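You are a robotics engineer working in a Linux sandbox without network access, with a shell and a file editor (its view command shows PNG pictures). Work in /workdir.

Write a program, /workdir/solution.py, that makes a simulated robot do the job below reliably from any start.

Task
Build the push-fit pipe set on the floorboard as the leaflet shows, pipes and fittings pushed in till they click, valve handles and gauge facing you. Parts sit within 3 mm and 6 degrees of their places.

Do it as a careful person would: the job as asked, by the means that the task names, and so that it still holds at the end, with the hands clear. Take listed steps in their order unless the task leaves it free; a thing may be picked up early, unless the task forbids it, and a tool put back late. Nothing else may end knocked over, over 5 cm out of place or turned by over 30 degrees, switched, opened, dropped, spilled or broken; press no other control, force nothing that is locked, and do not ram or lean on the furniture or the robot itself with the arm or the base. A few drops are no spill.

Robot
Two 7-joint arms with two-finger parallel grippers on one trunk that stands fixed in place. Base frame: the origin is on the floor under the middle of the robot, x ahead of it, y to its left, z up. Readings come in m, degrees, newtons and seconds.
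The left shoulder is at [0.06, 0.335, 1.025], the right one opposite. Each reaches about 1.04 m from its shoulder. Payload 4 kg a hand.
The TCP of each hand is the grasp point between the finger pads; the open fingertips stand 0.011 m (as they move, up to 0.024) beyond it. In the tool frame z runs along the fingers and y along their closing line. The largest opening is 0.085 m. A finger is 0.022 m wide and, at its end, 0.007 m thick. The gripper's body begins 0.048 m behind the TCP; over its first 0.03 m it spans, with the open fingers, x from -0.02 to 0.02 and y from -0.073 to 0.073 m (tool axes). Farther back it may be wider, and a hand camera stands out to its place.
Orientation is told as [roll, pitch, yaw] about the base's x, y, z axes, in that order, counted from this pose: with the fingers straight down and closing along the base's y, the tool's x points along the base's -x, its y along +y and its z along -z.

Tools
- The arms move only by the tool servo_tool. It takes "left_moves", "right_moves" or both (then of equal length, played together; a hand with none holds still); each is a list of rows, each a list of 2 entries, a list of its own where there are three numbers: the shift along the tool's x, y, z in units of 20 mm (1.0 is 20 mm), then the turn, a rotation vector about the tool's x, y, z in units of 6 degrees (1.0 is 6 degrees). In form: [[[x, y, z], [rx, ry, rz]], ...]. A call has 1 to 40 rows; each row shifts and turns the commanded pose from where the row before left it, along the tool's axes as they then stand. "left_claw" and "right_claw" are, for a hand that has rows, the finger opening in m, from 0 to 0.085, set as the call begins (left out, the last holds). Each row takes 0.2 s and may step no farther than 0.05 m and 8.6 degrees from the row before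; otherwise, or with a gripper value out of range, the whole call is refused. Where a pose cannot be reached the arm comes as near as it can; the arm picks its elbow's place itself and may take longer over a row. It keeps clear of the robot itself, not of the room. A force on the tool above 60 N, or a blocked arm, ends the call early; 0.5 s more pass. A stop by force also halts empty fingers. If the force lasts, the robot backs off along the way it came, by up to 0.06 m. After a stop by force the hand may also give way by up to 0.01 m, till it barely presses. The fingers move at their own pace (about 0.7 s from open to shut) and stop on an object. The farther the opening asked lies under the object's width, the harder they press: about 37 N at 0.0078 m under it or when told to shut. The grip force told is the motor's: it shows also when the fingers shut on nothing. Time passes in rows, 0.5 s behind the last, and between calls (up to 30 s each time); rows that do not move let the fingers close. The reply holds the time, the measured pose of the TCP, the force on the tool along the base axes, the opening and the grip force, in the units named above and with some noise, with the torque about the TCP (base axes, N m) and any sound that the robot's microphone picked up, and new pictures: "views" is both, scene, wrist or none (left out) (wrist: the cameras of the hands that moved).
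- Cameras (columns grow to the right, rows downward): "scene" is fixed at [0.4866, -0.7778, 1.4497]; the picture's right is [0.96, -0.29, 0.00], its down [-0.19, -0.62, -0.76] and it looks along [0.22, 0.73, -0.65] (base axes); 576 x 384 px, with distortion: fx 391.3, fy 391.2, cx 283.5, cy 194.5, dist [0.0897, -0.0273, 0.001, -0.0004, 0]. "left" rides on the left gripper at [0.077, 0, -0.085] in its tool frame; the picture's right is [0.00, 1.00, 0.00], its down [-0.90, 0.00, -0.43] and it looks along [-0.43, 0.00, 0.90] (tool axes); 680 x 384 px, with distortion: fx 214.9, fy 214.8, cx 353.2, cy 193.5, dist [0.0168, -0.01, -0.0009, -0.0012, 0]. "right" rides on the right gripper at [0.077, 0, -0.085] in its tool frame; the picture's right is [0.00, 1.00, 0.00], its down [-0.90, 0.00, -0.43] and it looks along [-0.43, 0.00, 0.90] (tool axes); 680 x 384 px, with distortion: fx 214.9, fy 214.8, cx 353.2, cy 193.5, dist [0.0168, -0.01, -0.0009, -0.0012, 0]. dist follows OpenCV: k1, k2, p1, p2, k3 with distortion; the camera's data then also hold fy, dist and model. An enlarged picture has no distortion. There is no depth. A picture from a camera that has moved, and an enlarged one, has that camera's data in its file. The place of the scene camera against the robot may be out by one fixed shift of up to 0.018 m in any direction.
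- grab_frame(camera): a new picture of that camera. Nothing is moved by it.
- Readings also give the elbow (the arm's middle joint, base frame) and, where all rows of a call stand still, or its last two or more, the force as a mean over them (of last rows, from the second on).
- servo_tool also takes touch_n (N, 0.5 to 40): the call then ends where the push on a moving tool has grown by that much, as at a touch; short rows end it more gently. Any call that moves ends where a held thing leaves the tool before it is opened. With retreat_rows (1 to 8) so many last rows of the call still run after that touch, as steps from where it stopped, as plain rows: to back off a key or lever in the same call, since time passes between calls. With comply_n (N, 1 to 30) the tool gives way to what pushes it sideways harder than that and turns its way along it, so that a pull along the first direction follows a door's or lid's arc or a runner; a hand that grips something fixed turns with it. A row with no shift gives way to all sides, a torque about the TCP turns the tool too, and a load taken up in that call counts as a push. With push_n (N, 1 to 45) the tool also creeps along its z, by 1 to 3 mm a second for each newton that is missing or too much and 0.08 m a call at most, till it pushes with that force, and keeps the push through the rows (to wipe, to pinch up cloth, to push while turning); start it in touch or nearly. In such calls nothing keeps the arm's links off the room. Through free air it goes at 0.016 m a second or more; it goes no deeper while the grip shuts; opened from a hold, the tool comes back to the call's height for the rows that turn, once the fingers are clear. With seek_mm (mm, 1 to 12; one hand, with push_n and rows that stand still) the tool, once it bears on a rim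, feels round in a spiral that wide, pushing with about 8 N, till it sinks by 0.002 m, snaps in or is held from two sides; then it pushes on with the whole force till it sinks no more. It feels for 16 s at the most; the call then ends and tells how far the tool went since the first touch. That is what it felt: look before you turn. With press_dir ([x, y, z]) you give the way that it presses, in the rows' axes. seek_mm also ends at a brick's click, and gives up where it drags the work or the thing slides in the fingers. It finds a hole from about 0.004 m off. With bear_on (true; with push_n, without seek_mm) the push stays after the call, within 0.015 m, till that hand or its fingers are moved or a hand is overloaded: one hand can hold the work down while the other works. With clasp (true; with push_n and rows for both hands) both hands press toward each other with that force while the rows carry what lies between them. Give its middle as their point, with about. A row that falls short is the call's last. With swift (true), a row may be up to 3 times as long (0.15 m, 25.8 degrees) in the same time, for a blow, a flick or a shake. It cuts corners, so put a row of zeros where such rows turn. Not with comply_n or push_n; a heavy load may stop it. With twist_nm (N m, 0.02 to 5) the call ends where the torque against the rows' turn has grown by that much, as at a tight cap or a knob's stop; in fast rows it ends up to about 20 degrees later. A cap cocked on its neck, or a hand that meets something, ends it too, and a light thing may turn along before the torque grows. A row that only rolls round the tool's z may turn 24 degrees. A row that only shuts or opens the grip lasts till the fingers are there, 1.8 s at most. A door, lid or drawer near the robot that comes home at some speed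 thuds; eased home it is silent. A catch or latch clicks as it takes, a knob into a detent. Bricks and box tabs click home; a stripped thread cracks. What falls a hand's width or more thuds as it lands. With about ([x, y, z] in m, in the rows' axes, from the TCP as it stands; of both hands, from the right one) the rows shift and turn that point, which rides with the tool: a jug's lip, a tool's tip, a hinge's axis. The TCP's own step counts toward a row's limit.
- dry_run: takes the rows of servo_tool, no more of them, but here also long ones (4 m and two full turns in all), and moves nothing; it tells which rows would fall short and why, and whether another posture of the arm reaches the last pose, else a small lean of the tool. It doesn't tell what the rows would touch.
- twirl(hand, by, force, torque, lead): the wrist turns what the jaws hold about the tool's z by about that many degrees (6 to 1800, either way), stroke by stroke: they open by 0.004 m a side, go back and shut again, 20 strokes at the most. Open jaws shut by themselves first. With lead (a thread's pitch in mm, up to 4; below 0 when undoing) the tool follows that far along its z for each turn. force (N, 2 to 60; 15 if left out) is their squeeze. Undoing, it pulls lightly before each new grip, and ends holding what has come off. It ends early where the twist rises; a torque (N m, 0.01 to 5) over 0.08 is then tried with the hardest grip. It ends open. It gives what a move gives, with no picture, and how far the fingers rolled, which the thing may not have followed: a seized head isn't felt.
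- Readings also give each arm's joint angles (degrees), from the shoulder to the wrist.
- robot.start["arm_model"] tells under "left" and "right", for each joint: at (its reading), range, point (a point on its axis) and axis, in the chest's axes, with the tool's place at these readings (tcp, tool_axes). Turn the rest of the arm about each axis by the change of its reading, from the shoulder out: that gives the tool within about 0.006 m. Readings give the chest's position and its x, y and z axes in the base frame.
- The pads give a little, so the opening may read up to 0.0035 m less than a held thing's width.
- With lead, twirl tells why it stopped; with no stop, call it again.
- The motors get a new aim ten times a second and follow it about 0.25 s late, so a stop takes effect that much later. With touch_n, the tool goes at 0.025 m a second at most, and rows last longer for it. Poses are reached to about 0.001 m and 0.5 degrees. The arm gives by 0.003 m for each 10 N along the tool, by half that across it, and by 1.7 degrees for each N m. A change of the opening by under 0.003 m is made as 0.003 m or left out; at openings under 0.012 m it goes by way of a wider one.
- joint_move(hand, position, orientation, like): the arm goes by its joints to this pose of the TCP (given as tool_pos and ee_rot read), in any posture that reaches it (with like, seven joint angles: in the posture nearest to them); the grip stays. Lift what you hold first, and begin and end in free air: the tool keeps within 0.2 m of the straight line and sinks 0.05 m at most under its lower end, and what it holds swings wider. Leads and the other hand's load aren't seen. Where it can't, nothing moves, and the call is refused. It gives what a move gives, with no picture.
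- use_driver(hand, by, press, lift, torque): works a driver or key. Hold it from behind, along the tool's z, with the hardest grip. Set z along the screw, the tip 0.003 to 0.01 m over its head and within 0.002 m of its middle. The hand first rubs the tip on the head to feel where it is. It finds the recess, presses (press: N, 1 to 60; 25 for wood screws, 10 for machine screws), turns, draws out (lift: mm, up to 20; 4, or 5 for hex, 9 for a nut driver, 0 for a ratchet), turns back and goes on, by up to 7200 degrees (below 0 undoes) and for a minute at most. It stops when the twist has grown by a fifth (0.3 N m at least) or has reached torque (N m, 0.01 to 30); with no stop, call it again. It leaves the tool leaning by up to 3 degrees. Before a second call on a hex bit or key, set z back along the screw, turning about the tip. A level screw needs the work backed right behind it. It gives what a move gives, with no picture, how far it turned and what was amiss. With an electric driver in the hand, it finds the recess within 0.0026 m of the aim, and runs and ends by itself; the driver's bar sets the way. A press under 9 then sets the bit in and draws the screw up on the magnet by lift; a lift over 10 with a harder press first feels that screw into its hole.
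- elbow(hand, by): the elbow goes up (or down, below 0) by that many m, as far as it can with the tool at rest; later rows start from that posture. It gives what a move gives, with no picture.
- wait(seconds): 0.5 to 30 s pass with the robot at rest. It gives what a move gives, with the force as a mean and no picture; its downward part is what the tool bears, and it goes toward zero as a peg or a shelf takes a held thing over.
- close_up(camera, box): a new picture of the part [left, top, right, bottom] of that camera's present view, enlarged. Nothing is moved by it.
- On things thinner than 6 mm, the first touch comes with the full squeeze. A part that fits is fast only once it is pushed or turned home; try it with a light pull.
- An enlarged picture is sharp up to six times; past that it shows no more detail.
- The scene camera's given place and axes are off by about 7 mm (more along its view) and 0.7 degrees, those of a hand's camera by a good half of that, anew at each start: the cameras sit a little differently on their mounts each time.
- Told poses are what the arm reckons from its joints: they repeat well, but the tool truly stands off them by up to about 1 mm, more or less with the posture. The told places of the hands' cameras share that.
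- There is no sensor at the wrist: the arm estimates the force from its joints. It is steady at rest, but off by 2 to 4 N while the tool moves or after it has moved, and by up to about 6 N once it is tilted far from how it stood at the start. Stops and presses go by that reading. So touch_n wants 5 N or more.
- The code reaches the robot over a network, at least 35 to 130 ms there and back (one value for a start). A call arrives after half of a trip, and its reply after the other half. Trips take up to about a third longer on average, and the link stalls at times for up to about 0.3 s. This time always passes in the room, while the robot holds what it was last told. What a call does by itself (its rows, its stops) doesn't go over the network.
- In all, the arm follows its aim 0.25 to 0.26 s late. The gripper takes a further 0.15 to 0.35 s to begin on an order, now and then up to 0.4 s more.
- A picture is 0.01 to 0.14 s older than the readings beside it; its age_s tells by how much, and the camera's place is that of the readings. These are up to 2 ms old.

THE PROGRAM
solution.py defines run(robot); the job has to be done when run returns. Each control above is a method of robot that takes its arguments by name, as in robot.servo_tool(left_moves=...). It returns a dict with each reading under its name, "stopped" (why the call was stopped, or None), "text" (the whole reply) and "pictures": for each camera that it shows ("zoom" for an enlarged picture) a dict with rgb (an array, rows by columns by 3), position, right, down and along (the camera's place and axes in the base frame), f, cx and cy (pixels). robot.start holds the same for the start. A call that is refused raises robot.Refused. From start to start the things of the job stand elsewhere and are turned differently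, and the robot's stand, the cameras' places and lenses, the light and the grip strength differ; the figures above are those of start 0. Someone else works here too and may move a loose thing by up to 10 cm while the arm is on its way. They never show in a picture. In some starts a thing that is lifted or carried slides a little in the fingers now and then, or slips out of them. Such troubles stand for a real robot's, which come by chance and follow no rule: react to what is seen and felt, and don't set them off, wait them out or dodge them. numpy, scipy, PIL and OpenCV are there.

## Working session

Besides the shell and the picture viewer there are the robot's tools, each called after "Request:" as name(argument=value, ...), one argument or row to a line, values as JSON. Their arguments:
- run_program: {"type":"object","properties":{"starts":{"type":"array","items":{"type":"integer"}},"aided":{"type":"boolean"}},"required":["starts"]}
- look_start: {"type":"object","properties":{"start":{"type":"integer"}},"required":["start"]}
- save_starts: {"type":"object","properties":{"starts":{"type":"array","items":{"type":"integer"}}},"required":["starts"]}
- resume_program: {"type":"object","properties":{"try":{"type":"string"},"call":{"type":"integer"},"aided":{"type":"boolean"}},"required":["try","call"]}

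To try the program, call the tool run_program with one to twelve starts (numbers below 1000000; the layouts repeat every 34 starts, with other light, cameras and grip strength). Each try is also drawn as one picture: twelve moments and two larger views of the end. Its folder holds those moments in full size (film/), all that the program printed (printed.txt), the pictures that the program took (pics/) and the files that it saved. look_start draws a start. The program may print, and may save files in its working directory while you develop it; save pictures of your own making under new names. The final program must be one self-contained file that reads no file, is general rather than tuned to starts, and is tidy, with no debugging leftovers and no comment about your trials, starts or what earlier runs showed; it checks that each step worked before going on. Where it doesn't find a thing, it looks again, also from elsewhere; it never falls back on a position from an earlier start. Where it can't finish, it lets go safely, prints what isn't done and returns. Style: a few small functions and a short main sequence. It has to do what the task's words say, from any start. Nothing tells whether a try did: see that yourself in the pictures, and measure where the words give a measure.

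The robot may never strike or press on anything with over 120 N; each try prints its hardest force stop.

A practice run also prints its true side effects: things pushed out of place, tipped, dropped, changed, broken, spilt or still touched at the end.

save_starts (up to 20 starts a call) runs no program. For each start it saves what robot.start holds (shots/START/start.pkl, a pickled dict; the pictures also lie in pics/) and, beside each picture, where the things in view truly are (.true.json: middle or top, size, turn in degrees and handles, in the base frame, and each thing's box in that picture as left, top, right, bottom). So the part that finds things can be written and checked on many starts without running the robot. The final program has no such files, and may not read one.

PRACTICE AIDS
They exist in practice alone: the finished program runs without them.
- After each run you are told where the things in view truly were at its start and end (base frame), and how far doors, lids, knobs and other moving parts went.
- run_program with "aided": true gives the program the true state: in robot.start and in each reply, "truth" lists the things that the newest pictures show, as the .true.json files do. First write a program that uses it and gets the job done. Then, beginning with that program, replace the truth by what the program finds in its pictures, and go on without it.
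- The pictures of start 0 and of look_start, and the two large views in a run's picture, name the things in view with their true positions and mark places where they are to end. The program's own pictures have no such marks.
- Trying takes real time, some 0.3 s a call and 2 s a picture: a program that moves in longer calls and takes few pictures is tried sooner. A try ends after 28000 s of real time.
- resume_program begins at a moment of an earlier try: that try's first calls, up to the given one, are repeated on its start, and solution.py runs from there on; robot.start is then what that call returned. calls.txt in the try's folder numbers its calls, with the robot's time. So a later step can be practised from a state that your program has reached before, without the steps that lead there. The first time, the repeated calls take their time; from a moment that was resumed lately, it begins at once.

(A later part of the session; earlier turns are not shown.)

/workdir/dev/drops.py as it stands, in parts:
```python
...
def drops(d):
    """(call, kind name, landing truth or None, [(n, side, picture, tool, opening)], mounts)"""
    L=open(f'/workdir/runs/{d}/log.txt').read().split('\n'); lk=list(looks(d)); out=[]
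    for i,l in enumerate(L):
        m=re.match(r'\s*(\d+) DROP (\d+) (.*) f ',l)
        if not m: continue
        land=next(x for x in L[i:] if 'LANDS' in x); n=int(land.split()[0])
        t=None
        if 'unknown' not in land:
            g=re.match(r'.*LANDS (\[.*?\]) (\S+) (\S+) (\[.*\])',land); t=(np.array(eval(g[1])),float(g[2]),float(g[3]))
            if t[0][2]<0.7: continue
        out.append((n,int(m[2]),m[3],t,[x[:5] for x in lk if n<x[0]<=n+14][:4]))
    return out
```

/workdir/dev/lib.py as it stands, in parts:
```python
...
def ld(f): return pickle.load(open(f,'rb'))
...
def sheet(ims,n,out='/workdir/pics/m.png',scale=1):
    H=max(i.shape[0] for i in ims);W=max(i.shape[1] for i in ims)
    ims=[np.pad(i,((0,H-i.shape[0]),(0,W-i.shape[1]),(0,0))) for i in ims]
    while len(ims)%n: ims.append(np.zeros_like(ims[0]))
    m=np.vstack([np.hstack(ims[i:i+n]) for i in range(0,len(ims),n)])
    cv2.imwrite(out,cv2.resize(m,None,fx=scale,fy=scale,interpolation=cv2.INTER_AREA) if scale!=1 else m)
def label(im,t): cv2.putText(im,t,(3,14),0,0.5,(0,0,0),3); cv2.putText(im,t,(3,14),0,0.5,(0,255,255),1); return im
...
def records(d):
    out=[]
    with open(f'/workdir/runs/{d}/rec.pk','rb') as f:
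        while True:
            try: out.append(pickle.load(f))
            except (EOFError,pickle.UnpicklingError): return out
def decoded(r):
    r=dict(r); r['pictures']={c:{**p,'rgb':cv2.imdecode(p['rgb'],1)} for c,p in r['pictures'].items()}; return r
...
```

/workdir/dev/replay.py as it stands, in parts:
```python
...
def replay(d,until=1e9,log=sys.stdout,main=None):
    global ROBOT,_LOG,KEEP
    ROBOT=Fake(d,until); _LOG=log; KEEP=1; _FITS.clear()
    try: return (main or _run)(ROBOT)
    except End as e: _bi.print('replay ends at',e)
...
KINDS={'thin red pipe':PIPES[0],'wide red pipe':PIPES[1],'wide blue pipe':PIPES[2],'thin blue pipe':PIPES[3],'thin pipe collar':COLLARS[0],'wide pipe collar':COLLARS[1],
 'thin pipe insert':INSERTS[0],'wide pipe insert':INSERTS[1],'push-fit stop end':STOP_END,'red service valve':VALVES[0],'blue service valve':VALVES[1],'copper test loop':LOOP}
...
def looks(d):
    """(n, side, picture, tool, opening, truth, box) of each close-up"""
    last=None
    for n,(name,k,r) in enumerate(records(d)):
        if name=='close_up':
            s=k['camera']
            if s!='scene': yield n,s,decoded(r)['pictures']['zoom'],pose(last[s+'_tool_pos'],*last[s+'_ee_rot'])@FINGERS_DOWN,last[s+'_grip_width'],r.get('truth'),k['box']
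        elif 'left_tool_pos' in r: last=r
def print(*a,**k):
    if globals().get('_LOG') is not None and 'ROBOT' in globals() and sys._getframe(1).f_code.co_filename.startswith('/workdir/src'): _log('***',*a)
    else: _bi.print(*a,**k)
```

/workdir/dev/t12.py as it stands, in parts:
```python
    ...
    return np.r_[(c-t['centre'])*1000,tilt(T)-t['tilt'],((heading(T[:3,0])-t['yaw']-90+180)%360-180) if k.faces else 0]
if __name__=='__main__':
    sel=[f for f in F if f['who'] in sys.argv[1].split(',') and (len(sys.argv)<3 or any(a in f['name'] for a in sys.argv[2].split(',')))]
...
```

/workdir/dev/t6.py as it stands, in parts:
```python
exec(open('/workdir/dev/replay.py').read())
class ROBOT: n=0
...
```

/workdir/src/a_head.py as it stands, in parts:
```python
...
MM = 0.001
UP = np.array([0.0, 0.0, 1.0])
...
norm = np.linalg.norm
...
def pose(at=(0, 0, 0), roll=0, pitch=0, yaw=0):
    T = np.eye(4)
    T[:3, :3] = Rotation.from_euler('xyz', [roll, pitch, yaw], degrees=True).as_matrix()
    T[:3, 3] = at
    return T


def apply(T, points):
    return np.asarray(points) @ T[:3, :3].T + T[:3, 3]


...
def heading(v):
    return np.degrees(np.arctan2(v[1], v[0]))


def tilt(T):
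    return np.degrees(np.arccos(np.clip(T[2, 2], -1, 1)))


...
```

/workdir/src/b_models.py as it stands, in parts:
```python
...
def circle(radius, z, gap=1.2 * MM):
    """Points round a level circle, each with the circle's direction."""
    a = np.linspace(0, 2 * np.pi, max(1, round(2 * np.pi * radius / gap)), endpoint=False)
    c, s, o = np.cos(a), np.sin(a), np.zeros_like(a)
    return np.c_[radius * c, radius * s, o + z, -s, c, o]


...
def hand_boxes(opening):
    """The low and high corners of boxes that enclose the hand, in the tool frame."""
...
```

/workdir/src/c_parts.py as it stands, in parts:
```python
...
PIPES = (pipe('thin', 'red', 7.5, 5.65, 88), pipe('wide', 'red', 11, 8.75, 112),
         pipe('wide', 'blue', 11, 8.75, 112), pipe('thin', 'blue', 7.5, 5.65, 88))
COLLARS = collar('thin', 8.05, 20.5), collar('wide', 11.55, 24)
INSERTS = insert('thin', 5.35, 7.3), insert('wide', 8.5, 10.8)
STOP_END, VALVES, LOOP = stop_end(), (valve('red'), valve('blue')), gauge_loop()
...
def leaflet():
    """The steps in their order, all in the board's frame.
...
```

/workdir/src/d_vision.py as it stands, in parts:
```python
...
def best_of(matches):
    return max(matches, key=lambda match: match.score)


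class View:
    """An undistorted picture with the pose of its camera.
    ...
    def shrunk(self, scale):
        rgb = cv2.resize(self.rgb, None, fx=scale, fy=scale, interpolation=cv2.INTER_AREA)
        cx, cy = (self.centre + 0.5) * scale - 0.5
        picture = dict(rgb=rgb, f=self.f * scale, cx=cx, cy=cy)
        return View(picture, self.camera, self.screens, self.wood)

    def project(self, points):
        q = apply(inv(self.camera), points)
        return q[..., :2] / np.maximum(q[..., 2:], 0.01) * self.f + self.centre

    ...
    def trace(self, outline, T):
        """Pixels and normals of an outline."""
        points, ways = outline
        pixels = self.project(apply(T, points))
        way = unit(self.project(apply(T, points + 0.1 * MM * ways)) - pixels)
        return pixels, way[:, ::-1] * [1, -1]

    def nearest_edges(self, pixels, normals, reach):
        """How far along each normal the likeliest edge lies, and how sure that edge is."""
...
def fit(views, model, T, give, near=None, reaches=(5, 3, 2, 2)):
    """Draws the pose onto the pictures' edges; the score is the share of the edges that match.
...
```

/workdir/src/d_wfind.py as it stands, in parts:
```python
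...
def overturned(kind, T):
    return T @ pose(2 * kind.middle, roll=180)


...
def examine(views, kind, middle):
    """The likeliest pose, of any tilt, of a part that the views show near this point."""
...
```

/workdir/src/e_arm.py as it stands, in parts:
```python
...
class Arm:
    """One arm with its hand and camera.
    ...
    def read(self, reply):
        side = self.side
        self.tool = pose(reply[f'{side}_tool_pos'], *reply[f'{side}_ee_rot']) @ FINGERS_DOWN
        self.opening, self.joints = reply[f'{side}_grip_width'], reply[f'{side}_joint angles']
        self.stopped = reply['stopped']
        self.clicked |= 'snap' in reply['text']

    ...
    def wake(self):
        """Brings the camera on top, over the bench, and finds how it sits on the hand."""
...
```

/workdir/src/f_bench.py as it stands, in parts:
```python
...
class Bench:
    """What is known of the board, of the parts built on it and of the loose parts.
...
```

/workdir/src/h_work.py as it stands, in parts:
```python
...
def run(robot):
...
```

```bash
cd /workdir && for s in 35 36 40; do echo "== $s"; grep -B6 -A9 "slipped" runs/024_start$s/log.txt | cut -c1-140; done
```

```text
== 35
 100    fingers 34.7
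 102    settle   0.88 d[-0.1 -0.1  0.2] r[-0. -0.  0.]
 105 thin blue pipe at [775. 314. 790.] score 0.54 tilt 0: left direct cost 0.5 l35 y0 r-0
 107    pick     0.90 d[-0.9 -0.2  0. ] r[-0. -0. -0.]
 109    feel short 0.5  F[0.2 1.9 0.4] 
 110    fingers 14.7
 112 *** the thin blue pipe slipped out of the fingers
 120    examine  0.76 thin blue pipe seed [703. 306. 746.] at [690. 314. 747.] tilt 89 TRUE off [-2.  1. -1.] tilt 90 yaw -117
 120 thin blue pipe at [690. 314. 747.] score 0.76 tilt 89: left RESCUE cost 21.6 l-19 y-27 r0
 123    pick     0.71 d[ 0.2  0.  -0.2] r[-0.  0.  0.]
 125    feel short 1.0  F[ 0.8  1.2 -0.4] 
 126    fingers 14.7
 127    set down at [635. 450. 743.] tilt 0 l70 y-0 r-0
 131    inspect  0.92 d[0.2 0.3 1.6] r[-0.   0.3  0. ]
 133    feel short 4.7 touch F[0.7 0.7 3.8] foot[634.6 450.5 743.5]
 134    fingers 27.5
--
 354    fingers 34.7
 356    settle   1.00 d[ 0.4  0.5 -0.4] r[0. 0. 0.]
 358 thin insert at [642. 267. 762.] score 0.99 tilt 0: left direct cost 1.1 l45 y-0 r0
 360    pick     0.98 d[-0.3 -0.3 -0.4] r[ 0. -0.  0.]
 362    feel short 0.4  F[0.3 0.7 2.1] 
 363    fingers 14.4
 365 *** the thin insert slipped out of the fingers
 375    examine  0.78 thin insert seed [679. 342. 746.] at [680. 342. 747.] tilt 85 TRUE off [-0. -1.  1.] tilt 85 yaw -21
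 375 thin insert at [680. 342. 747.] score 0.78 tilt 85: left RESCUE cost 14.0 l-15 y75 r0
 377    pick     0.80 d[0.1 0.3 0.7] r[-0. -0. -0.]
 379    feel short 1.0  F[ 0.4 -0.3 -0.3] 
 380    fingers 14.1
 381    set down at [635. 390. 741.] tilt 0 l70 y-0 r-0
 385    inspect  0.72 d[ 0.6  0.  -0.3] r[-0.  -0.1  0. ]
 387    feel short 2.6  F[-0.8  1.3  5.5] foot[635.5 390.  740. ]
 388    fingers 27.5
== 36
 144    fingers 54.8
 146    settle   0.77 d[0.6 0.  0.4] r[-0.  0.  0.]
 150 wide collar at [ 578. -237.  745.] score 0.73 tilt 0: right direct cost 1.3 l45 y0 r-0
 153    pick     0.89 d[-0.3 -0.1  0.6] r[0. 0. 0.]
 155    feel short 0.9  F[-0.3 -2.5  0.2] 
 156    fingers 47.5
 158 *** the wide collar slipped out of the fingers
 167    examine  0.76 wide collar seed [ 567. -243.  746.] at [ 577. -234.  746.] tilt 1 TRUE off [ 0. -0.  1.] tilt 0 yaw -113
 167 wide collar at [ 577. -234.  746.] score 0.76 tilt 1: right direct cost 1.4 l44 y1 r0
 170    pick     0.88 d[-0.   0.2  0.1] r[ 0. -0.  0.]
 172    feel short 0.8  F[-1.4 -2.6 -0.6] 
 173    fingers 47.5
 177    inspect  0.83 d[ 0.2  0.1 -0.2] r[ 0.1 -0.7  0. ]
 178    aim      0.89 d[ 0.   0.1 -0.1] r[ 0.  0. -0.]
 180    inspect  0.86 d[ 0. -0. -0.] r[ 0.  -0.6  0. ]
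 182    feel short 0.6  F[-2.9 -1.7 -0.4] foot[705.   11.9 798.3]
--
 293    fingers 34.8
 295    settle   1.00 d[-0.8  0.1  0.4] r[-0.  0.  0.]
 297 thin insert at [642. 266. 762.] score 0.99 tilt 0: left direct cost 1.1 l45 y-0 r0
 299    pick     0.94 d[-0.2  0.4  0.2] r[-0. -0. -0.]
 301    feel short 1.0  F[-2.4  0.3 -3.5] 
 302    fingers 14.5
 305 *** the thin insert slipped out of the fingers
 314    examine  0.76 thin insert seed [ 627. -107.  753.] at [ 627. -107.  747.] tilt 87 TRUE off [-1. -1.  1.] tilt 85 yaw 120
 314 thin insert at [ 627. -107.  747.] score 0.76 tilt 87: right RESCUE cost 36.0 l63 y25 r0 (4s)
 317    pick     0.73 d[-0.6 -0.3 -0.1] r[-0. -0.  0.]
 319    feel short 1.3  F[-1.1 -3.1  0.1] 
 320    fingers 10.5
 321    set down at [ 595. -496.  749.] tilt 90 l60 y-90 r0
 325    inspect  0.57 d[3.1 0.5 1.1] r[ 0.3 -0.1 -0. ]
 327    feel short 0.6  F[-4.4  0.5  1.9] foot[ 594.5 -496.6  745. ]
 328    fingers 28.0
== 40
  44 *** forced drop of the thin red pipe
  52    examine  0.60 thin red pipe seed [778. 226. 795.] at [773. 225. 791.] tilt 0 TRUE off [-1. -0.  1.] tilt 0 yaw -79
  52 thin red pipe at [773. 225. 791.] score 0.60 tilt 0: left direct cost 0.8 l25 y7 r-0
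  55    pick     0.72 d[-0.2  0.2 -1.8] r[-0.  0.  0.]
  57    feel short 0.6  F[-2.2 -1.5  1.8] 
  58    fingers 14.8
  61 *** the thin red pipe slipped out of the fingers
  69    examine  0.35 thin red pipe seed [638. 238. 753.] at [639. 263. 734.] tilt 175 TRUE off [-10.  44. -30.] tilt 90 yaw 37
  73    examine  0.00 thin red pipe seed [666. 190. 767.] at [694. 195. 755.] tilt 7 TRUE off [ 45. -24.  -9.] tilt 90 yaw 37
  77    examine  0.00 thin red pipe seed [671.  90. 767.] at [695.  84. 752.] tilt 12 TRUE off [  46. -135.  -12.] tilt 90 yaw 37
  81    examine  0.28 thin red pipe seed [610. 190. 837.] at [629. 231. 851.] tilt 150 TRUE off [-20.  12.  87.] tilt 90 yaw 37
  85    examine  0.00 thin red pipe seed [675.  34. 746.] at [676.  32. 750.] tilt 5 TRUE off [  27. -187.  -14.] tilt 90 yaw 37
 107    examine  0.67 thin red pipe seed [638. 234. 760.] at [648. 218. 764.] tilt 90 TRUE off [-1. -1. -0.] tilt 90 yaw 37
 107 thin red pipe at [648. 218. 764.] score 0.67 tilt 90: left RESCUE cost 25.3 l10 y-53 r0
 109    pick     0.70 d[ 0.8 -0.4  0.2] r[-0. -0.  0.]
 111    feel short 1.1  F[-2.4 -1.2  0.5] 
--
 234    fingers 28.1
 236    settle   0.71 d[-0.  -0.   0.1] r[ 0. -0.  0.]
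 240 thin collar at [ 610. -239.  745.] score 0.79 tilt 0: right direct cost 1.3 l45 y0 r-0
 243    pick     0.92 d[-0.8  0.2  1.1] r[-0.  0.  0.]
 245    feel short 0.6  F[ 2.3  0.8 -1.1] 
 246    fingers 40.0
 248 *** the thin collar slipped out of the fingers
 257    examine  0.74 thin collar seed [ 600. -242.  753.] at [ 609. -239.  747.] tilt 0 TRUE off [-0. -0.  2.] tilt 0 yaw -79 (5s)
 257 thin collar at [ 609. -239.  747.] score 0.74 tilt 0: right direct cost 1.5 l45 y7 r0
 259    pick     0.87 d[0.4 0.4 0. ] r[ 0. -0.  0.]
 261    feel short 0.3  F[ 1.1 -0.3 -0.3] 
 262    fingers 40.9
 267    inspect  0.87 d[ 0.1  0.1 -0.1] r[ 0.  -0.6  0. ]
 268    aim      0.92 d[0.7 0.6 0.1] r[ 0. -0. -0.]
 270    inspect  0.88 d[ 0.  0. -0.] r[ 0.  -0.2  0. ]
 272    feel short 1.6  F[ 0.2 -0.3  1.9] foot[705.2  89.  799.8]
```

```bash
cd /workdir && awk '$1>=375 && $1<=410' runs/024_start40/log.txt | cut -c1-150; for s in 36 38 39 40; do echo "== $s"; grep -E "DROP|examine|RESCUE|set down|\*\*\*" runs/024_start$s/log.txt | grep -v forced | cut -c1-140 | awk -v s=$s '!(s==40 && $1>385 && $1<630)'; done
```

```text
 376    inspect  0.79 d[-0.1  0.  -0.5] r[-0.   0.7  0. ]
 377    aim      0.94 d[-0.4 -0.5 -0.1] r[-0.  0.  0.]
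 379    inspect  0.78 d[-0. -0. -0.] r[-0.   0.2 -0. ]
 381    feel short 0.7  F[-6.1  0.2  2.1] foot[704.3  12.7 856.8]
 382    fingers 34.8
 384    settle   0.85 d[-0.1 -0.1  0.2] r[-0.  0.  0.]
 386 wide insert at [697. 209. 762.] score 0.51 tilt 0: left direct cost 3.5 l35 y75 r-0
 389    pick     0.30 d[ 0.8 -1.  -0.9] r[-0.  0.  0.]
 389 *** the left hand does not see the wide insert where it was
 392 wide insert at [697. 209. 762.] score 0.49 tilt 0: left direct cost 4.0 l35 y-90 r0
 395    pick     0.26 d[ 3.4  3.  -0.4] r[ 0. -0. -0.]
 395 *** the left hand does not see the wide insert where it was
 398 wide insert at [697. 209. 762.] score 0.48 tilt 0: left direct cost 5.2 l55 y-90 r0
 401    pick     0.31 d[-1.7  1.8 -1.6] r[0. 0. 0.]
 401 *** the left hand does not see the wide insert where it was
 404 wide insert at [697. 209. 762.] score 0.50 tilt 0: right direct cost 5.9 l35 y60 r-0
 408    pick     0.32 d[ 2.9  0.1 -0.9] r[-0.  0. -0.]
 408 *** the right hand does not see the wide insert where it was
== 36
 158 *** the wide collar slipped out of the fingers
 167    examine  0.76 wide collar seed [ 567. -243.  746.] at [ 577. -234.  746.] tilt 1 TRUE off [ 0. -0.  1.] tilt 0 yaw -113
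 193    examine  0.79 wide collar seed [555. 378. 745.] at [555. 378. 746.] tilt 0 TRUE off [ 0. -0.  1.] tilt 0 yaw -88
 305 *** the thin insert slipped out of the fingers
 314    examine  0.76 thin insert seed [ 627. -107.  753.] at [ 627. -107.  747.] tilt 87 TRUE off [-1. -1.  1.] tilt 85 yaw 120
 314 thin insert at [ 627. -107.  747.] score 0.76 tilt 87: right RESCUE cost 36.0 l63 y25 r0 (4s)
 321    set down at [ 595. -496.  749.] tilt 90 l60 y-90 r0
 337    examine  0.74 thin insert seed [ 595. -511.  746.] at [ 594. -510.  748.] tilt 85 TRUE off [-1. -0.  2.] tilt 85 yaw 6
 337 thin insert at [ 594. -510.  748.] score 0.74 tilt 85: right RESCUE cost 15.2 l-15 y-89 r0
 343    set down at [ 595. -511.  741.] tilt 0 l70 y-0 r-0
 361    examine  0.86 thin insert seed [ 595. -511.  760.] at [ 596. -510.  755.] tilt 0 TRUE off [-0. -0.  1.] tilt 0 yaw 133
 414 DROP stop end [ 0.612 -0.235  0.916]
 422    examine  0.76 stop end seed [ 551. -263.  746.] at [ 552. -261.  755.] tilt 90 TRUE off [-0.  0.  1.] tilt 90 yaw 74 (3s)
 422 stop end at [ 552. -261.  755.] score 0.76 tilt 90: right RESCUE cost 10.3 l-20 y-16 r0
 428    set down at [ 595. -451.  741.] tilt 0 l70 y0 r-0
 444    examine  0.79 stop end seed [ 595. -451.  746.] at [ 594. -450.  756.] tilt 1 TRUE off [-1. -0.  1.] tilt 0 yaw 138 (3s)
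 477 DROP red valve [ 0.743 -0.252  0.966]
 485    examine  0.83 red valve seed [ 787. -251.  746.] at [ 799. -249.  758.] tilt 90 TRUE off [-0.  2. -6.] tilt 90 yaw -84 (6s)
 485 red valve at [ 799. -249.  758.] score 0.83 tilt 90: right RESCUE cost 38.4 l20 y6 r0 (3s)
 492    set down at [ 595. -295.  759.] tilt 90 l20 y-90 r0
 508    examine  0.82 red valve seed [ 563. -327.  746.] at [ 560. -331.  758.] tilt 90 TRUE off [ 6. -0.  3.] tilt 90 yaw -1 (10s)
 508 red valve at [ 560. -331.  758.] score 0.82 tilt 90: right RESCUE cost 16.4 l70 y89 r-1
 514    set down at [ 595. -331.  741.] tilt 0 l-20 y30 r-0
 529    examine  0.77 red valve seed [ 599. -331.  774.] at [ 594. -330.  777.] tilt 0 TRUE off [ 6. -4.  1.] tilt 0 yaw -125 (6s)
 563 DROP blue valve [ 0.776 -0.162  0.836]
 572    examine  0.76 blue valve seed [ 787. -163.  760.] at [ 780. -162.  778.] tilt 0 TRUE off [7. 0. 2.] tilt 0 yaw -86 (5s)
 616 *** cpu 145 s
== 38
 134 DROP thin collar [0.704 0.322 0.908]
 142    examine  0.83 thin collar seed [711. 322. 753.] at [719. 320. 746.] tilt 0 TRUE off [0. 0. 1.] tilt 0 yaw -105
 196 DROP wide collar [0.612 0.334 0.883]
 205    examine  0.86 wide collar seed [659. 382. 774.] at [655. 390. 745.] tilt 180 TRUE off [1. 0. 0.] tilt 180 yaw 42
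 205 wide collar at [655. 390. 745.] score 0.86 tilt 180: left RESCUE cost 29.5 l70 y38 r0 (7s)
 212    set down at [598. 446. 763.] tilt 70 l-40 y-60 r0
 227    examine  0.75 wide collar seed [591. 430. 767.] at [606. 430. 746.] tilt 1 TRUE off [-0.  0.  1.] tilt 0 yaw 124 (3s)
 252    examine  0.74 thin collar seed [ 626. -373.  745.] at [ 625. -373.  746.] tilt 1 TRUE off [-1.  0.  1.] tilt 0 yaw -84 (4s)
 261 DROP thin collar [ 0.623 -0.374  0.852]
 269    examine  0.74 thin collar seed [ 619. -374.  774.] at [ 626. -376.  745.] tilt 0 TRUE off [-0.  0. -0.] tilt 0 yaw -84
 301 DROP thin insert [0.638 0.197 0.83 ]
 310    examine  0.88 thin insert seed [643. 198. 774.] at [642. 197. 763.] tilt 0 TRUE off [-0. -0.  1.] tilt 0 yaw -90
 374    examine  0.86 thin insert seed [642. 267. 762.] at [642. 267. 763.] tilt 1 TRUE off [-0. -0.  1.] tilt 0 yaw -90
 427 DROP stop end [ 0.547 -0.437  0.818]
 437    examine  0.76 stop end seed [ 550. -462.  746.] at [ 550. -462.  754.] tilt 90 TRUE off [-0.  0.  0.] tilt 90 yaw 179
 437 stop end at [ 550. -462.  754.] score 0.76 tilt 90: right RESCUE cost 13.8 l-20 y-90 r0
 443    set down at [ 595. -450.  741.] tilt 0 l70 y0 r-0
 460    examine  0.80 stop end seed [ 595. -450.  746.] at [ 595. -450.  755.] tilt 1 TRUE off [-0. -0.  0.] tilt 0 yaw -14 (3s)
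 492 DROP red valve [ 0.694 -0.251  0.966]
 500    examine  0.82 red valve seed [ 687. -286.  746.] at [ 681. -284.  757.] tilt 90 TRUE off [-0.  7.  2.] tilt 90 yaw -84 (6s)
 500 red valve at [ 681. -284.  757.] score 0.82 tilt 90: right RESCUE cost 14.4 l60 y6 r1
 507    set down at [ 595. -330.  741.] tilt 0 l-30 y-45 r-0
 523    examine  0.78 red valve seed [ 599. -330.  767.] at [ 595. -331.  777.] tilt 0 TRUE off [6. 2. 1.] tilt 0 yaw -72 (8s)
 582 DROP gauge loop [ 0.82  -0.33   0.882]
 590    examine  0.56 gauge loop seed [ 831. -370.  753.] at [ 826. -331.  799.] tilt 2  (7s)
 610 *** cpu 143 s
== 39
 225 DROP thin insert [0.638 0.196 0.846]
 233    examine  0.93 thin insert seed [631. 198. 780.] at [638. 198. 762.] tilt 20 TRUE off [-1.  0. -1.] tilt 23 yaw -91
 297    examine  0.86 thin insert seed [642. 267. 761.] at [641. 267. 762.] tilt 1 TRUE off [-1.  0.  0.] tilt 0 yaw -90
 305 DROP thin insert [0.635 0.266 0.884]
 314    examine  0.90 thin insert seed [643. 266. 766.] at [641. 267. 763.] tilt 1 TRUE off [-1.  0.  1.] tilt 0 yaw -101
 421 DROP blue valve [ 0.77  -0.216  0.853]
 430    examine  0.78 blue valve seed [ 823. -166.  752.] at [ 825. -169.  757.] tilt 90 TRUE off [-0. -6.  2.] tilt 90 yaw 92 (9s)
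 430 blue valve at [ 825. -169.  757.] score 0.78 tilt 90: right RESCUE cost 33.3 l30 y2 r-1
 437    set down at [ 595. -294.  758.] tilt 90 l30 y-90 r0
 453    examine  0.80 blue valve seed [ 603. -330.  752.] at [ 596. -330.  757.] tilt 90 TRUE off [-6.  0.  2.] tilt 90 yaw 0 (7s)
 453 blue valve at [ 596. -330.  757.] score 0.80 tilt 90: right RESCUE cost 17.4 l70 y90 r1
 459    set down at [ 595. -330.  740.] tilt 0 l-20 y-45 r-0
 474    examine  0.80 blue valve seed [ 599. -330.  773.] at [ 596. -331.  776.] tilt 0 TRUE off [6. 3. 0.] tilt 0 yaw -61 (7s)
 504 DROP gauge loop [ 0.82  -0.329  0.861]
 513    examine  0.79 gauge loop seed [ 827. -290.  759.] at [ 824. -330.  801.] tilt 0  (11s)
 533 *** cpu 129 s
== 40
  44 DROP thin red pipe [0.77  0.224 0.894]
  52    examine  0.60 thin red pipe seed [778. 226. 795.] at [773. 225. 791.] tilt 0 TRUE off [-1. -0.  1.] tilt 0 yaw -79
  61 *** the thin red pipe slipped out of the fingers
  69    examine  0.35 thin red pipe seed [638. 238. 753.] at [639. 263. 734.] tilt 175 TRUE off [-10.  44. -30.] tilt 90 yaw 37
  73    examine  0.00 thin red pipe seed [666. 190. 767.] at [694. 195. 755.] tilt 7 TRUE off [ 45. -24.  -9.] tilt 90 yaw 37
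  77    examine  0.00 thin red pipe seed [671.  90. 767.] at [695.  84. 752.] tilt 12 TRUE off [  46. -135.  -12.] tilt 90 yaw 37
  81    examine  0.28 thin red pipe seed [610. 190. 837.] at [629. 231. 851.] tilt 150 TRUE off [-20.  12.  87.] tilt 90 yaw 37
  85    examine  0.00 thin red pipe seed [675.  34. 746.] at [676.  32. 750.] tilt 5 TRUE off [  27. -187.  -14.] tilt 90 yaw 37
 107    examine  0.67 thin red pipe seed [638. 234. 760.] at [648. 218. 764.] tilt 90 TRUE off [-1. -1. -0.] tilt 90 yaw 37
 107 thin red pipe at [648. 218. 764.] score 0.67 tilt 90: left RESCUE cost 25.3 l10 y-53 r0
 113    set down at [638. 450. 749.] tilt 90 l10 y-0 r0
 129    examine  0.68 thin red pipe seed [610. 446. 753.] at [596. 446. 748.] tilt 90 TRUE off [-0. -1.  0.] tilt 90 yaw 89
 129 thin red pipe at [596. 446. 748.] score 0.68 tilt 90: left RESCUE cost 13.3 l70 y-1 r-0
 135    set down at [594. 450. 741.] tilt 0 l-20 y-0 r0
 150    examine  0.80 thin red pipe seed [598. 450. 788.] at [596. 449. 784.] tilt 0 TRUE off [-1. -1.  0.] tilt 0 yaw 79
 248 *** the thin collar slipped out of the fingers
 257    examine  0.74 thin collar seed [ 600. -242.  753.] at [ 609. -239.  747.] tilt 0 TRUE off [-0. -0.  2.] tilt 0 yaw -79 (5s)
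 324    examine  0.74 thin collar seed [716. 330. 745.] at [715. 330. 746.] tilt 1 TRUE off [-0. -1.  1.] tilt 0 yaw -127
 684 DROP stop end [ 0.728 -0.433  0.916]
 692    examine  0.00 stop end seed [ 624. -534.  830.] at [ 633. -538.  856.] tilt 5 TRUE off [ 112. -283.  102.] tilt 90 yaw -28
 696    examine  0.00 stop end seed [ 636. -378.  767.] at [ 654. -371.  756.] tilt 30 TRUE off [ 133. -116.    2.] tilt 90 yaw -28
 700    examine  0.02 stop end seed [ 599. -158.  760.] at [ 593. -146.  751.] tilt 11 TRUE off [ 72. 109.  -3.] tilt 90 yaw -28
 704    examine  0.00 stop end seed [ 600. -598.  760.] at [ 586. -618.  739.] tilt 3 TRUE off [  65. -363.  -15.] tilt 90 yaw -28
 708    examine  0.00 stop end seed [ 604. -570.  774.] at [ 618. -589.  745.] tilt 2 TRUE off [  97. -334.   -9.] tilt 90 yaw -28
 732    examine  0.79 stop end seed [ 520. -256.  756.] at [ 522. -254.  756.] tilt 90 TRUE off [1. 1. 2.] tilt 90 yaw -28
 732 stop end at [ 522. -254.  756.] score 0.79 tilt 90: right RESCUE cost 11.7 l-20 y62 r-0
 738    set down at [ 596. -450.  741.] tilt 0 l70 y-0 r-0
 754    examine  0.82 stop end seed [ 596. -450.  753.] at [ 596. -450.  756.] tilt 1 TRUE off [0. 0. 1.] tilt 0 yaw -105
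 785 DROP red valve [ 0.745 -0.36   0.93 ]
 793    examine  0.79 red valve seed [ 788. -362.  746.] at [ 784. -363.  780.] tilt 36 TRUE off [ 7.  0. -4.] tilt 36 yaw -93 (5s)
 793 red valve at [ 784. -363.  780.] score 0.79 tilt 36: right RESCUE cost 9.3 l14 y-4 r0
 800    set down at [ 596. -390.  741.] tilt 0 l50 y-0 r0
 817    examine  0.77 red valve seed [ 600. -390.  767.] at [ 593. -389.  777.] tilt 0 TRUE off [7. 1. 1.] tilt 0 yaw -89 (5s)
 852 DROP blue valve [ 0.814 -0.15   0.839]
 861    examine  0.83 blue valve seed [ 827. -102.  760.] at [ 830. -102.  760.] tilt 90 TRUE off [ 0. -6.  5.] tilt 90 yaw 99 (5s)
 861 blue valve at [ 830. -102.  760.] score 0.83 tilt 90: right RESCUE cost 33.9 l30 y9 r-1
 868    set down at [ 596. -366.  759.] tilt 90 l30 y90 r0
 885    examine  0.83 blue valve seed [ 596. -326.  746.] at [ 592. -330.  758.] tilt 90 TRUE off [7. 0. 3.] tilt 90 yaw 180 (5s)
 885 blue valve at [ 592. -330.  758.] score 0.83 tilt 90: right RESCUE cost 17.1 l60 y-90 r1
 892    set down at [ 596. -330.  741.] tilt 0 l-30 y-45 r-0
 908    examine  0.81 blue valve seed [ 600. -330.  767.] at [ 597. -330.  777.] tilt 0 TRUE off [7. 3. 1.] tilt 0 yaw -71 (6s)
 953 *** cpu 283 s
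```

```bash
cd /workdir && cat > dev/t13.py <<'EOF'
exec(open('/workdir/dev/lib.py').read())
ims=[]
for d,ns in (('024_start35',(505,507,526,528,509,530)),('024_start40',(815,817)),('024_start38',(523,))):
    R=records(d)
    for n in ns:
        for m in (n,n-1,n+1):
            if R[m][0]=='close_up': break
        p=decoded(R[m][2])['pictures']['zoom']; im=p['rgb'][:,:,::-1]; h,w=im.shape[:2]
        im=im[h//2-120:h//2+120,w//2-140:w//2+140] if n not in (509,530) else cv2.resize(im[:,w//2-224:w//2+224],(280,240),interpolation=cv2.INTER_AREA)
        ims.append(label(cv2.resize(im,None,fx=1.6,fy=1.6,interpolation=cv2.INTER_CUBIC),'%s %d'%(d,m)))
sheet(ims,3)
EOF
python dev/t13.py
```

```text
(no output)
```

View /workdir/pics/m.png

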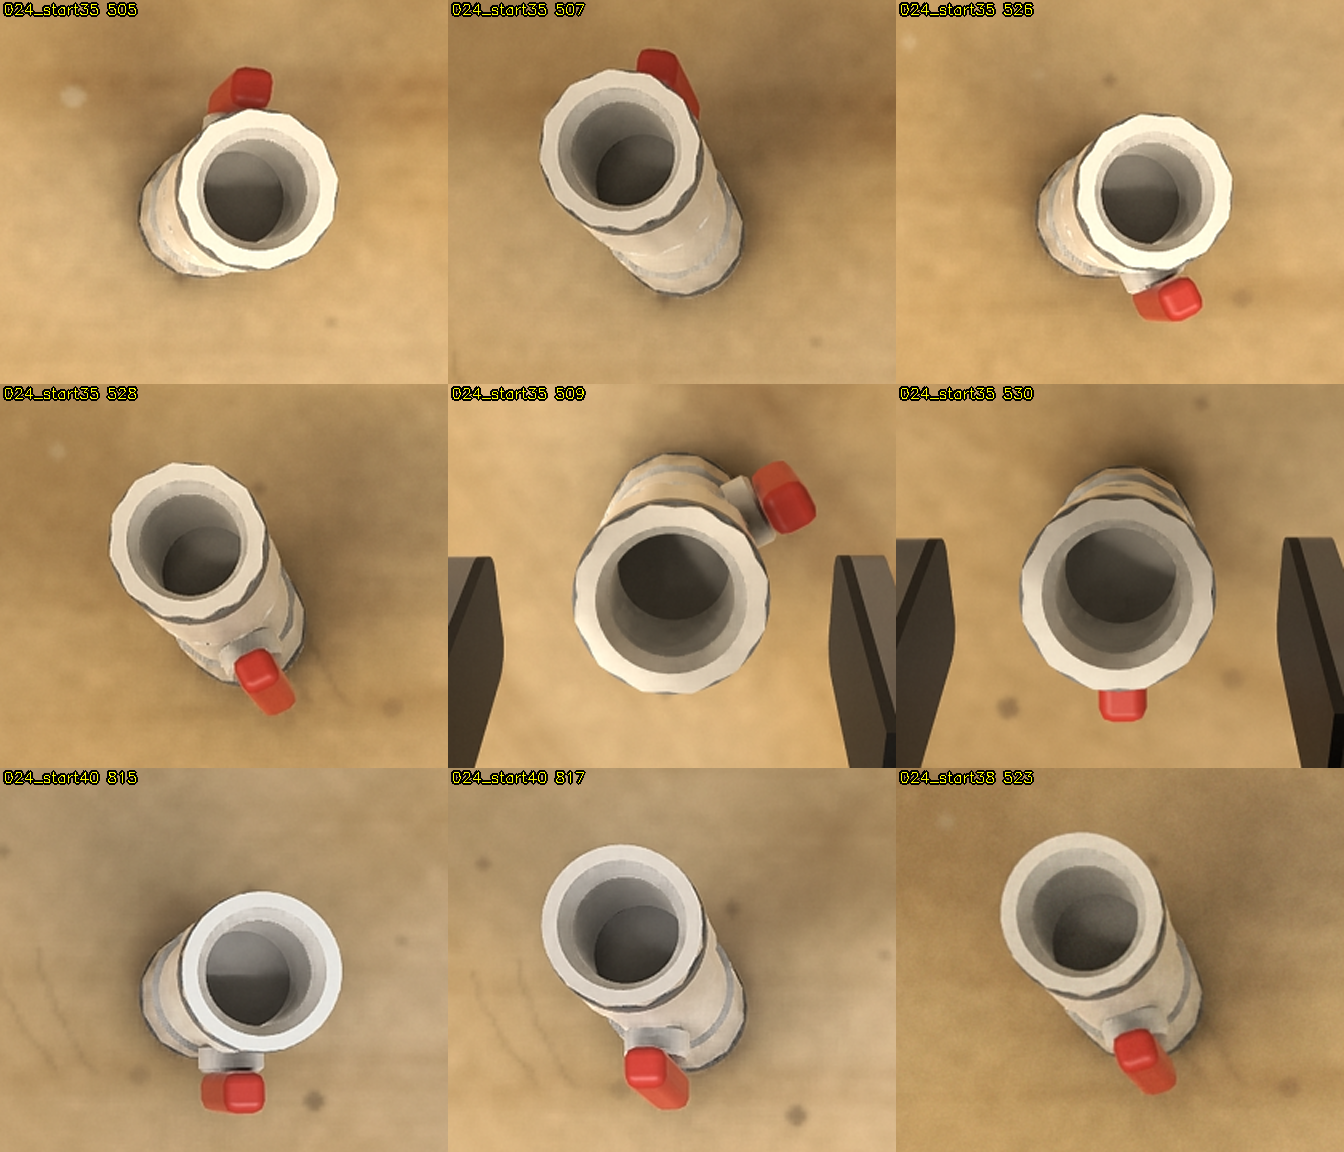

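```bash
cd /workdir && rm -f dev/dropfits.pk && cat > dev/mk_ex.py <<'EOF'
"""collects the examine cases of runs into one pickle: python mk_ex.py out.pk run..."""
exec(open('/workdir/dev/replay.py').read())
import io,re
from multiprocessing import Pool
def one(d):
    cv2.setNumThreads(1)
    def main(robot):
        arms=[Arm(robot,s) for s in ('left','right')]
        for a in arms: a.wake()
        return Bench(arms,leaflet())
    b=replay(d,log=io.StringIO(),main=main); arms={a.side:a for a in b.arms}
    L={n:(s,p,tool,op,tr) for n,s,p,tool,op,tr,box in looks(d)}; ns=sorted(L); out=[]
    for line in open(f'/workdir/runs/{d}/log.txt'):
        m=re.match(r' *(\d+) +examine +([\d.]+) (.*) seed \[(.*?)\] at',line)
        if not m: continue
        n=int(m[1]); vs=[]
        for i in (ns[ns.index(n)-1],n):
            s,p,tool,op,tr=L[i]; a=arms[s]
            vs.append(({**p,'rgb':cv2.imencode('.png',p['rgb'])[1]},tool@a.mount,[(tool,hand_boxes(op)),*a.screens],a.wood))
        seed=np.array(m[4].split(),float)*MM
        ts=[t for t in (L[n][4] or [])+(L[ns[ns.index(n)-1]][4] or []) if KINDS[t['name']].name==m[3] and norm(np.array(t['centre'])[:2]-seed[:2])<0.06]
        out.append(dict(d=d,n=n,name=m[3],seed=seed,score=float(m[2]),views=vs,truth=min(ts,key=lambda t:norm(t['centre']-seed),default=None)))
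    return out
if __name__=='__main__':
    with Pool(2) as p: R=sum(p.map(one,sys.argv[2:],1),[])
    pickle.dump(R,open(sys.argv[1],'wb')); print(len(R))
EOF
python dev/mk_ex.py dev/ex024.pk 023_start41 024_start3{5,6,7,8,9} 024_start40
cat > dev/t14.py <<'EOF'
"""valve flip margins"""
exec(open('/workdir/dev/lib.py').read())
from multiprocessing import Pool
K={k.name:k for k in (*PIPES,*COLLARS,*INSERTS,STOP_END,*VALVES,LOOP)}
def mk(v): return View({**v[0],'rgb':cv2.imdecode(v[0]['rgb'],1)},*v[1:])
E=[e for e in ld('/workdir/dev/ex024.pk') if 'valve' in e['name'] and e['truth'] and e['score']>0.5]
def one(e):
    cv2.setNumThreads(1); k=K[e['name']]; vs=[mk(v) for v in e['views']]
    return examine(vs,k,e['seed']).T
if __name__=='__main__':
    with Pool(2) as p: R=p.map(one,E)
    out=[]
    for e,T in zip(E,R):
        k=K[e['name']]
        if abs(tilt(T)-e['truth']['tilt'])>100: T=overturned(k,T)
        out.append((e,T))
    pickle.dump(out,open('/workdir/dev/valves.pk','wb'))
    for e,T in out:
        k=K[e['name']]; vs=[mk(v) for v in e['views']]; g=(10,10,10,15,15,15)
        a=fit(vs,k.model,T,g); b=best_of(fit(vs,k.model,overturned(k,T)@pose(UP*z*MM),g) for z in (-2,0,2))
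        print(e['d'],e['n'],e['truth']['tilt'],e['truth']['yaw'],'%.0f'%heading(T[:3,2]),'%.2f %.2f'%(a.score,b.score))
EOF
python dev/t14.py
```

```text
137
024_start35 483 90 140.0 50 0.83 0.61
024_start35 507 180 -98.0 34 0.71 0.69
024_start35 528 180 116.0 21 0.72 0.70
024_start36 485 90 -84.0 6 0.83 0.62
024_start36 508 90 -1.0 -91 0.82 0.60
024_start36 529 0 -125.0 124 0.77 0.76
024_start36 572 0 -86.0 102 0.74 0.73
024_start37 701 0 -110.0 86 0.70 0.69
024_start38 500 90 -84.0 -174 0.82 0.57
024_start38 523 0 -72.0 117 0.78 0.77
024_start39 430 90 92.0 2 0.78 0.60
024_start39 453 90 0.0 -90 0.80 0.59
024_start39 474 0 -61.0 138 0.80 0.78
024_start40 793 36 -93.0 -4 0.79 0.62
024_start40 817 0 -89.0 117 0.77 0.76
024_start40 861 90 99.0 9 0.83 0.64
024_start40 885 90 180.0 90 0.83 0.60
024_start40 908 0 -71.0 120 0.81 0.79
```

```bash
cd /workdir && cat > dev/t15.py <<'EOF'
exec(open('/workdir/dev/lib.py').read())
K={k.name:k for k in VALVES}
def mk(v): return View({**v[0],'rgb':cv2.imdecode(v[0]['rgb'],1)},*v[1:])
ims=[]
for e,T in ld('/workdir/dev/valves.pk'):
    if e['n'] in (507,528,817):
        for v in e['views']:
            view=mk(v); k=K[e['name']]; T=fit([view],k.model,T,(10,10,10,15,15,15)).T
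            z=0 if tilt(T)>90 else 0.072
            a=np.radians(np.arange(0,360,0.5)); r=np.arange(12,21,0.08)*MM
            P=np.stack([r[:,None]*np.cos(a),r[:,None]*np.sin(a),np.full((len(r),len(a)),z)],-1)
            px=view.project(apply(T,P)).astype(np.float32)
            im=cv2.remap(view.rgb[:,:,::-1].copy(),px,None,cv2.INTER_CUBIC)
            for d in range(0,360,30): cv2.line(im,(2*d,0),(2*d,12),(255,0,0),1)
            for rr in (16,17,18): cv2.line(im,(0,int((rr-12)/0.08)),(15,int((rr-12)/0.08)),(255,0,0),1)
            ims.append(im)
sheet(ims,1,scale=1.7)
EOF
python dev/t15.py
```

```text
(no output)
```

View /workdir/pics/m.png

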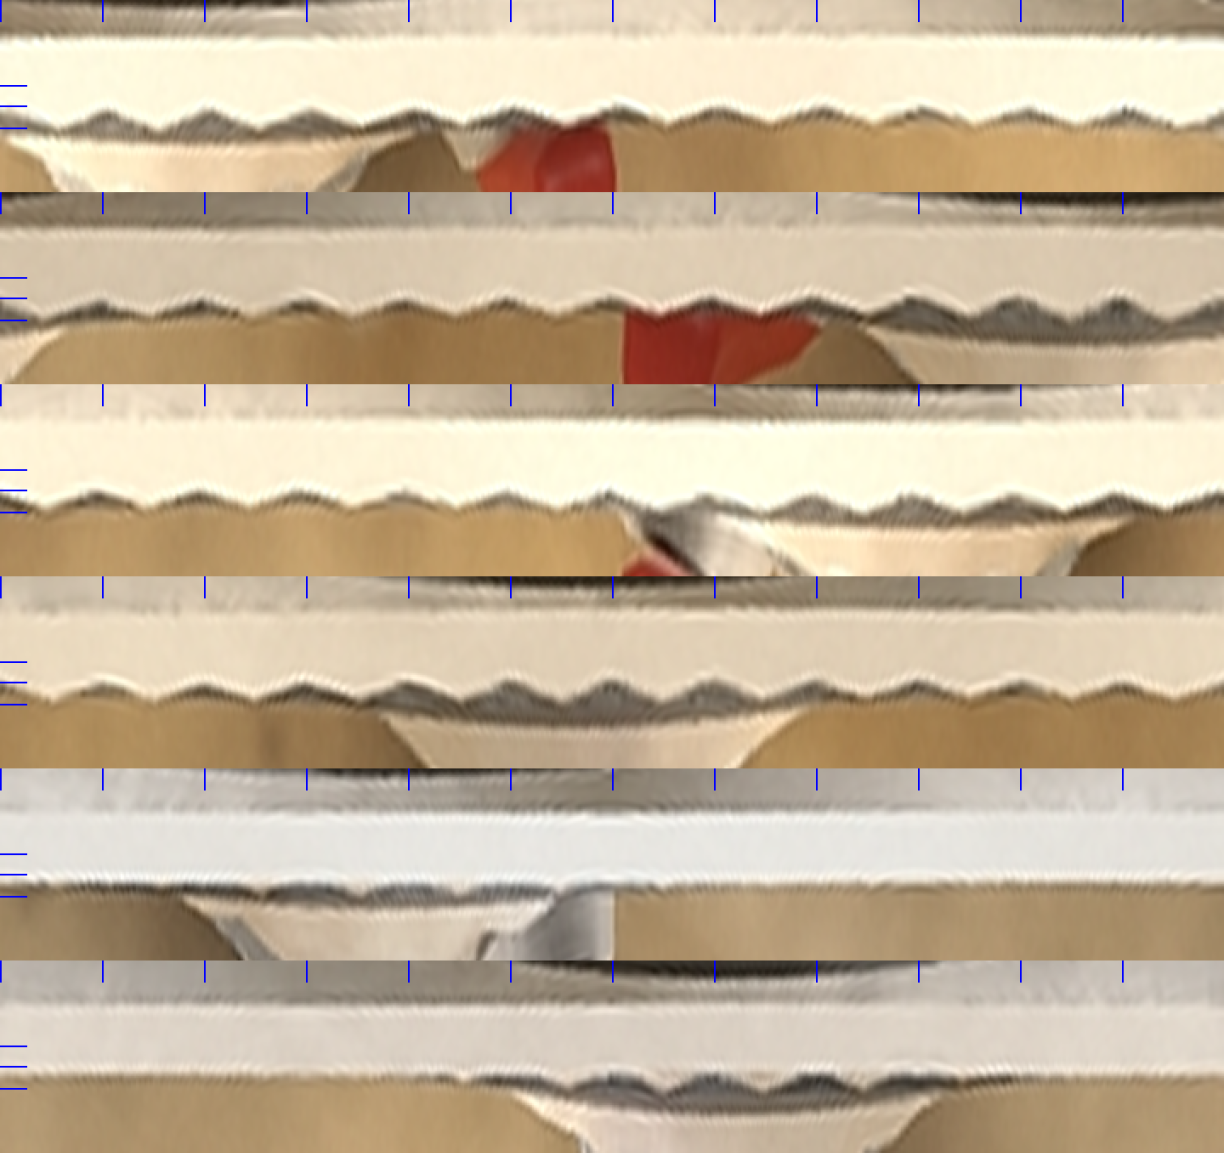

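```bash
cd /workdir && cat > dev/t16.py <<'EOF'
exec(open('/workdir/dev/lib.py').read())
K={k.name:k for k in VALVES}
def mk(v): return View({**v[0],'rgb':cv2.imdecode(v[0]['rgb'],1)},*v[1:])
def flutes(view,T):
    rim = circle(0.0175, 0.072)
    offsets, sure = view.nearest_edges(*view.trace((rim[:, :3], rim[:, 3:]), T), 3)
    return abs(np.mean(sure * offsets * np.exp(12j * np.arctan2(rim[:, 1], rim[:, 0]))))
for e,T in ld('/workdir/dev/valves.pk'):
    if abs(T[2,2])>0.7:
        k=K[e['name']]; vs=[mk(v) for v in e['views']]; T=fit(vs,k.model,T if T[2,2]>0 else overturned(k,T),(10,10,10,15,15,15)).T
        print(e['d'],e['n'],e['truth']['tilt'],[round(flutes(v,T),2) for v in vs])
for f in ld('/workdir/dev/fits021.pk'):
    if 'valve' in f['name'] and f['who']=='fetch':
        pic,cam,tool,op,wood=f['look']; v=View({**pic,'rgb':cv2.imdecode(pic['rgb'],1)},cam,[],wood).shrunk(0.5)
        print(round(flutes(v,fit([v],K[f['name']].model,f['T'],(10,10,10,15,15,15)).T),2),end=' ')
EOF
python dev/t16.py
```

```text
024_start35 507 180 [np.float64(0.38), np.float64(0.36)]
024_start35 528 180 [np.float64(0.31), np.float64(0.4)]
024_start36 529 0 [np.float64(0.04), np.float64(0.12)]
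024_start36 572 0 [np.float64(0.06), np.float64(0.14)]
024_start37 701 0 [np.float64(0.07), np.float64(0.14)]
024_start38 523 0 [np.float64(0.05), np.float64(0.12)]
024_start39 474 0 [np.float64(0.06), np.float64(0.12)]
024_start40 793 36 [np.float64(0.04), np.float64(0.04)]
024_start40 817 0 [np.float64(0.07), np.float64(0.13)]
024_start40 908 0 [np.float64(0.07), np.float64(0.14)]
0.01 0.06 0.04 0.05 0.02 0.04 0.02 0.04 0.01 0.03 0.01 0.03 0.02 0.0 0.01 0.01 0.02 0.03 0.01 0.02 
```

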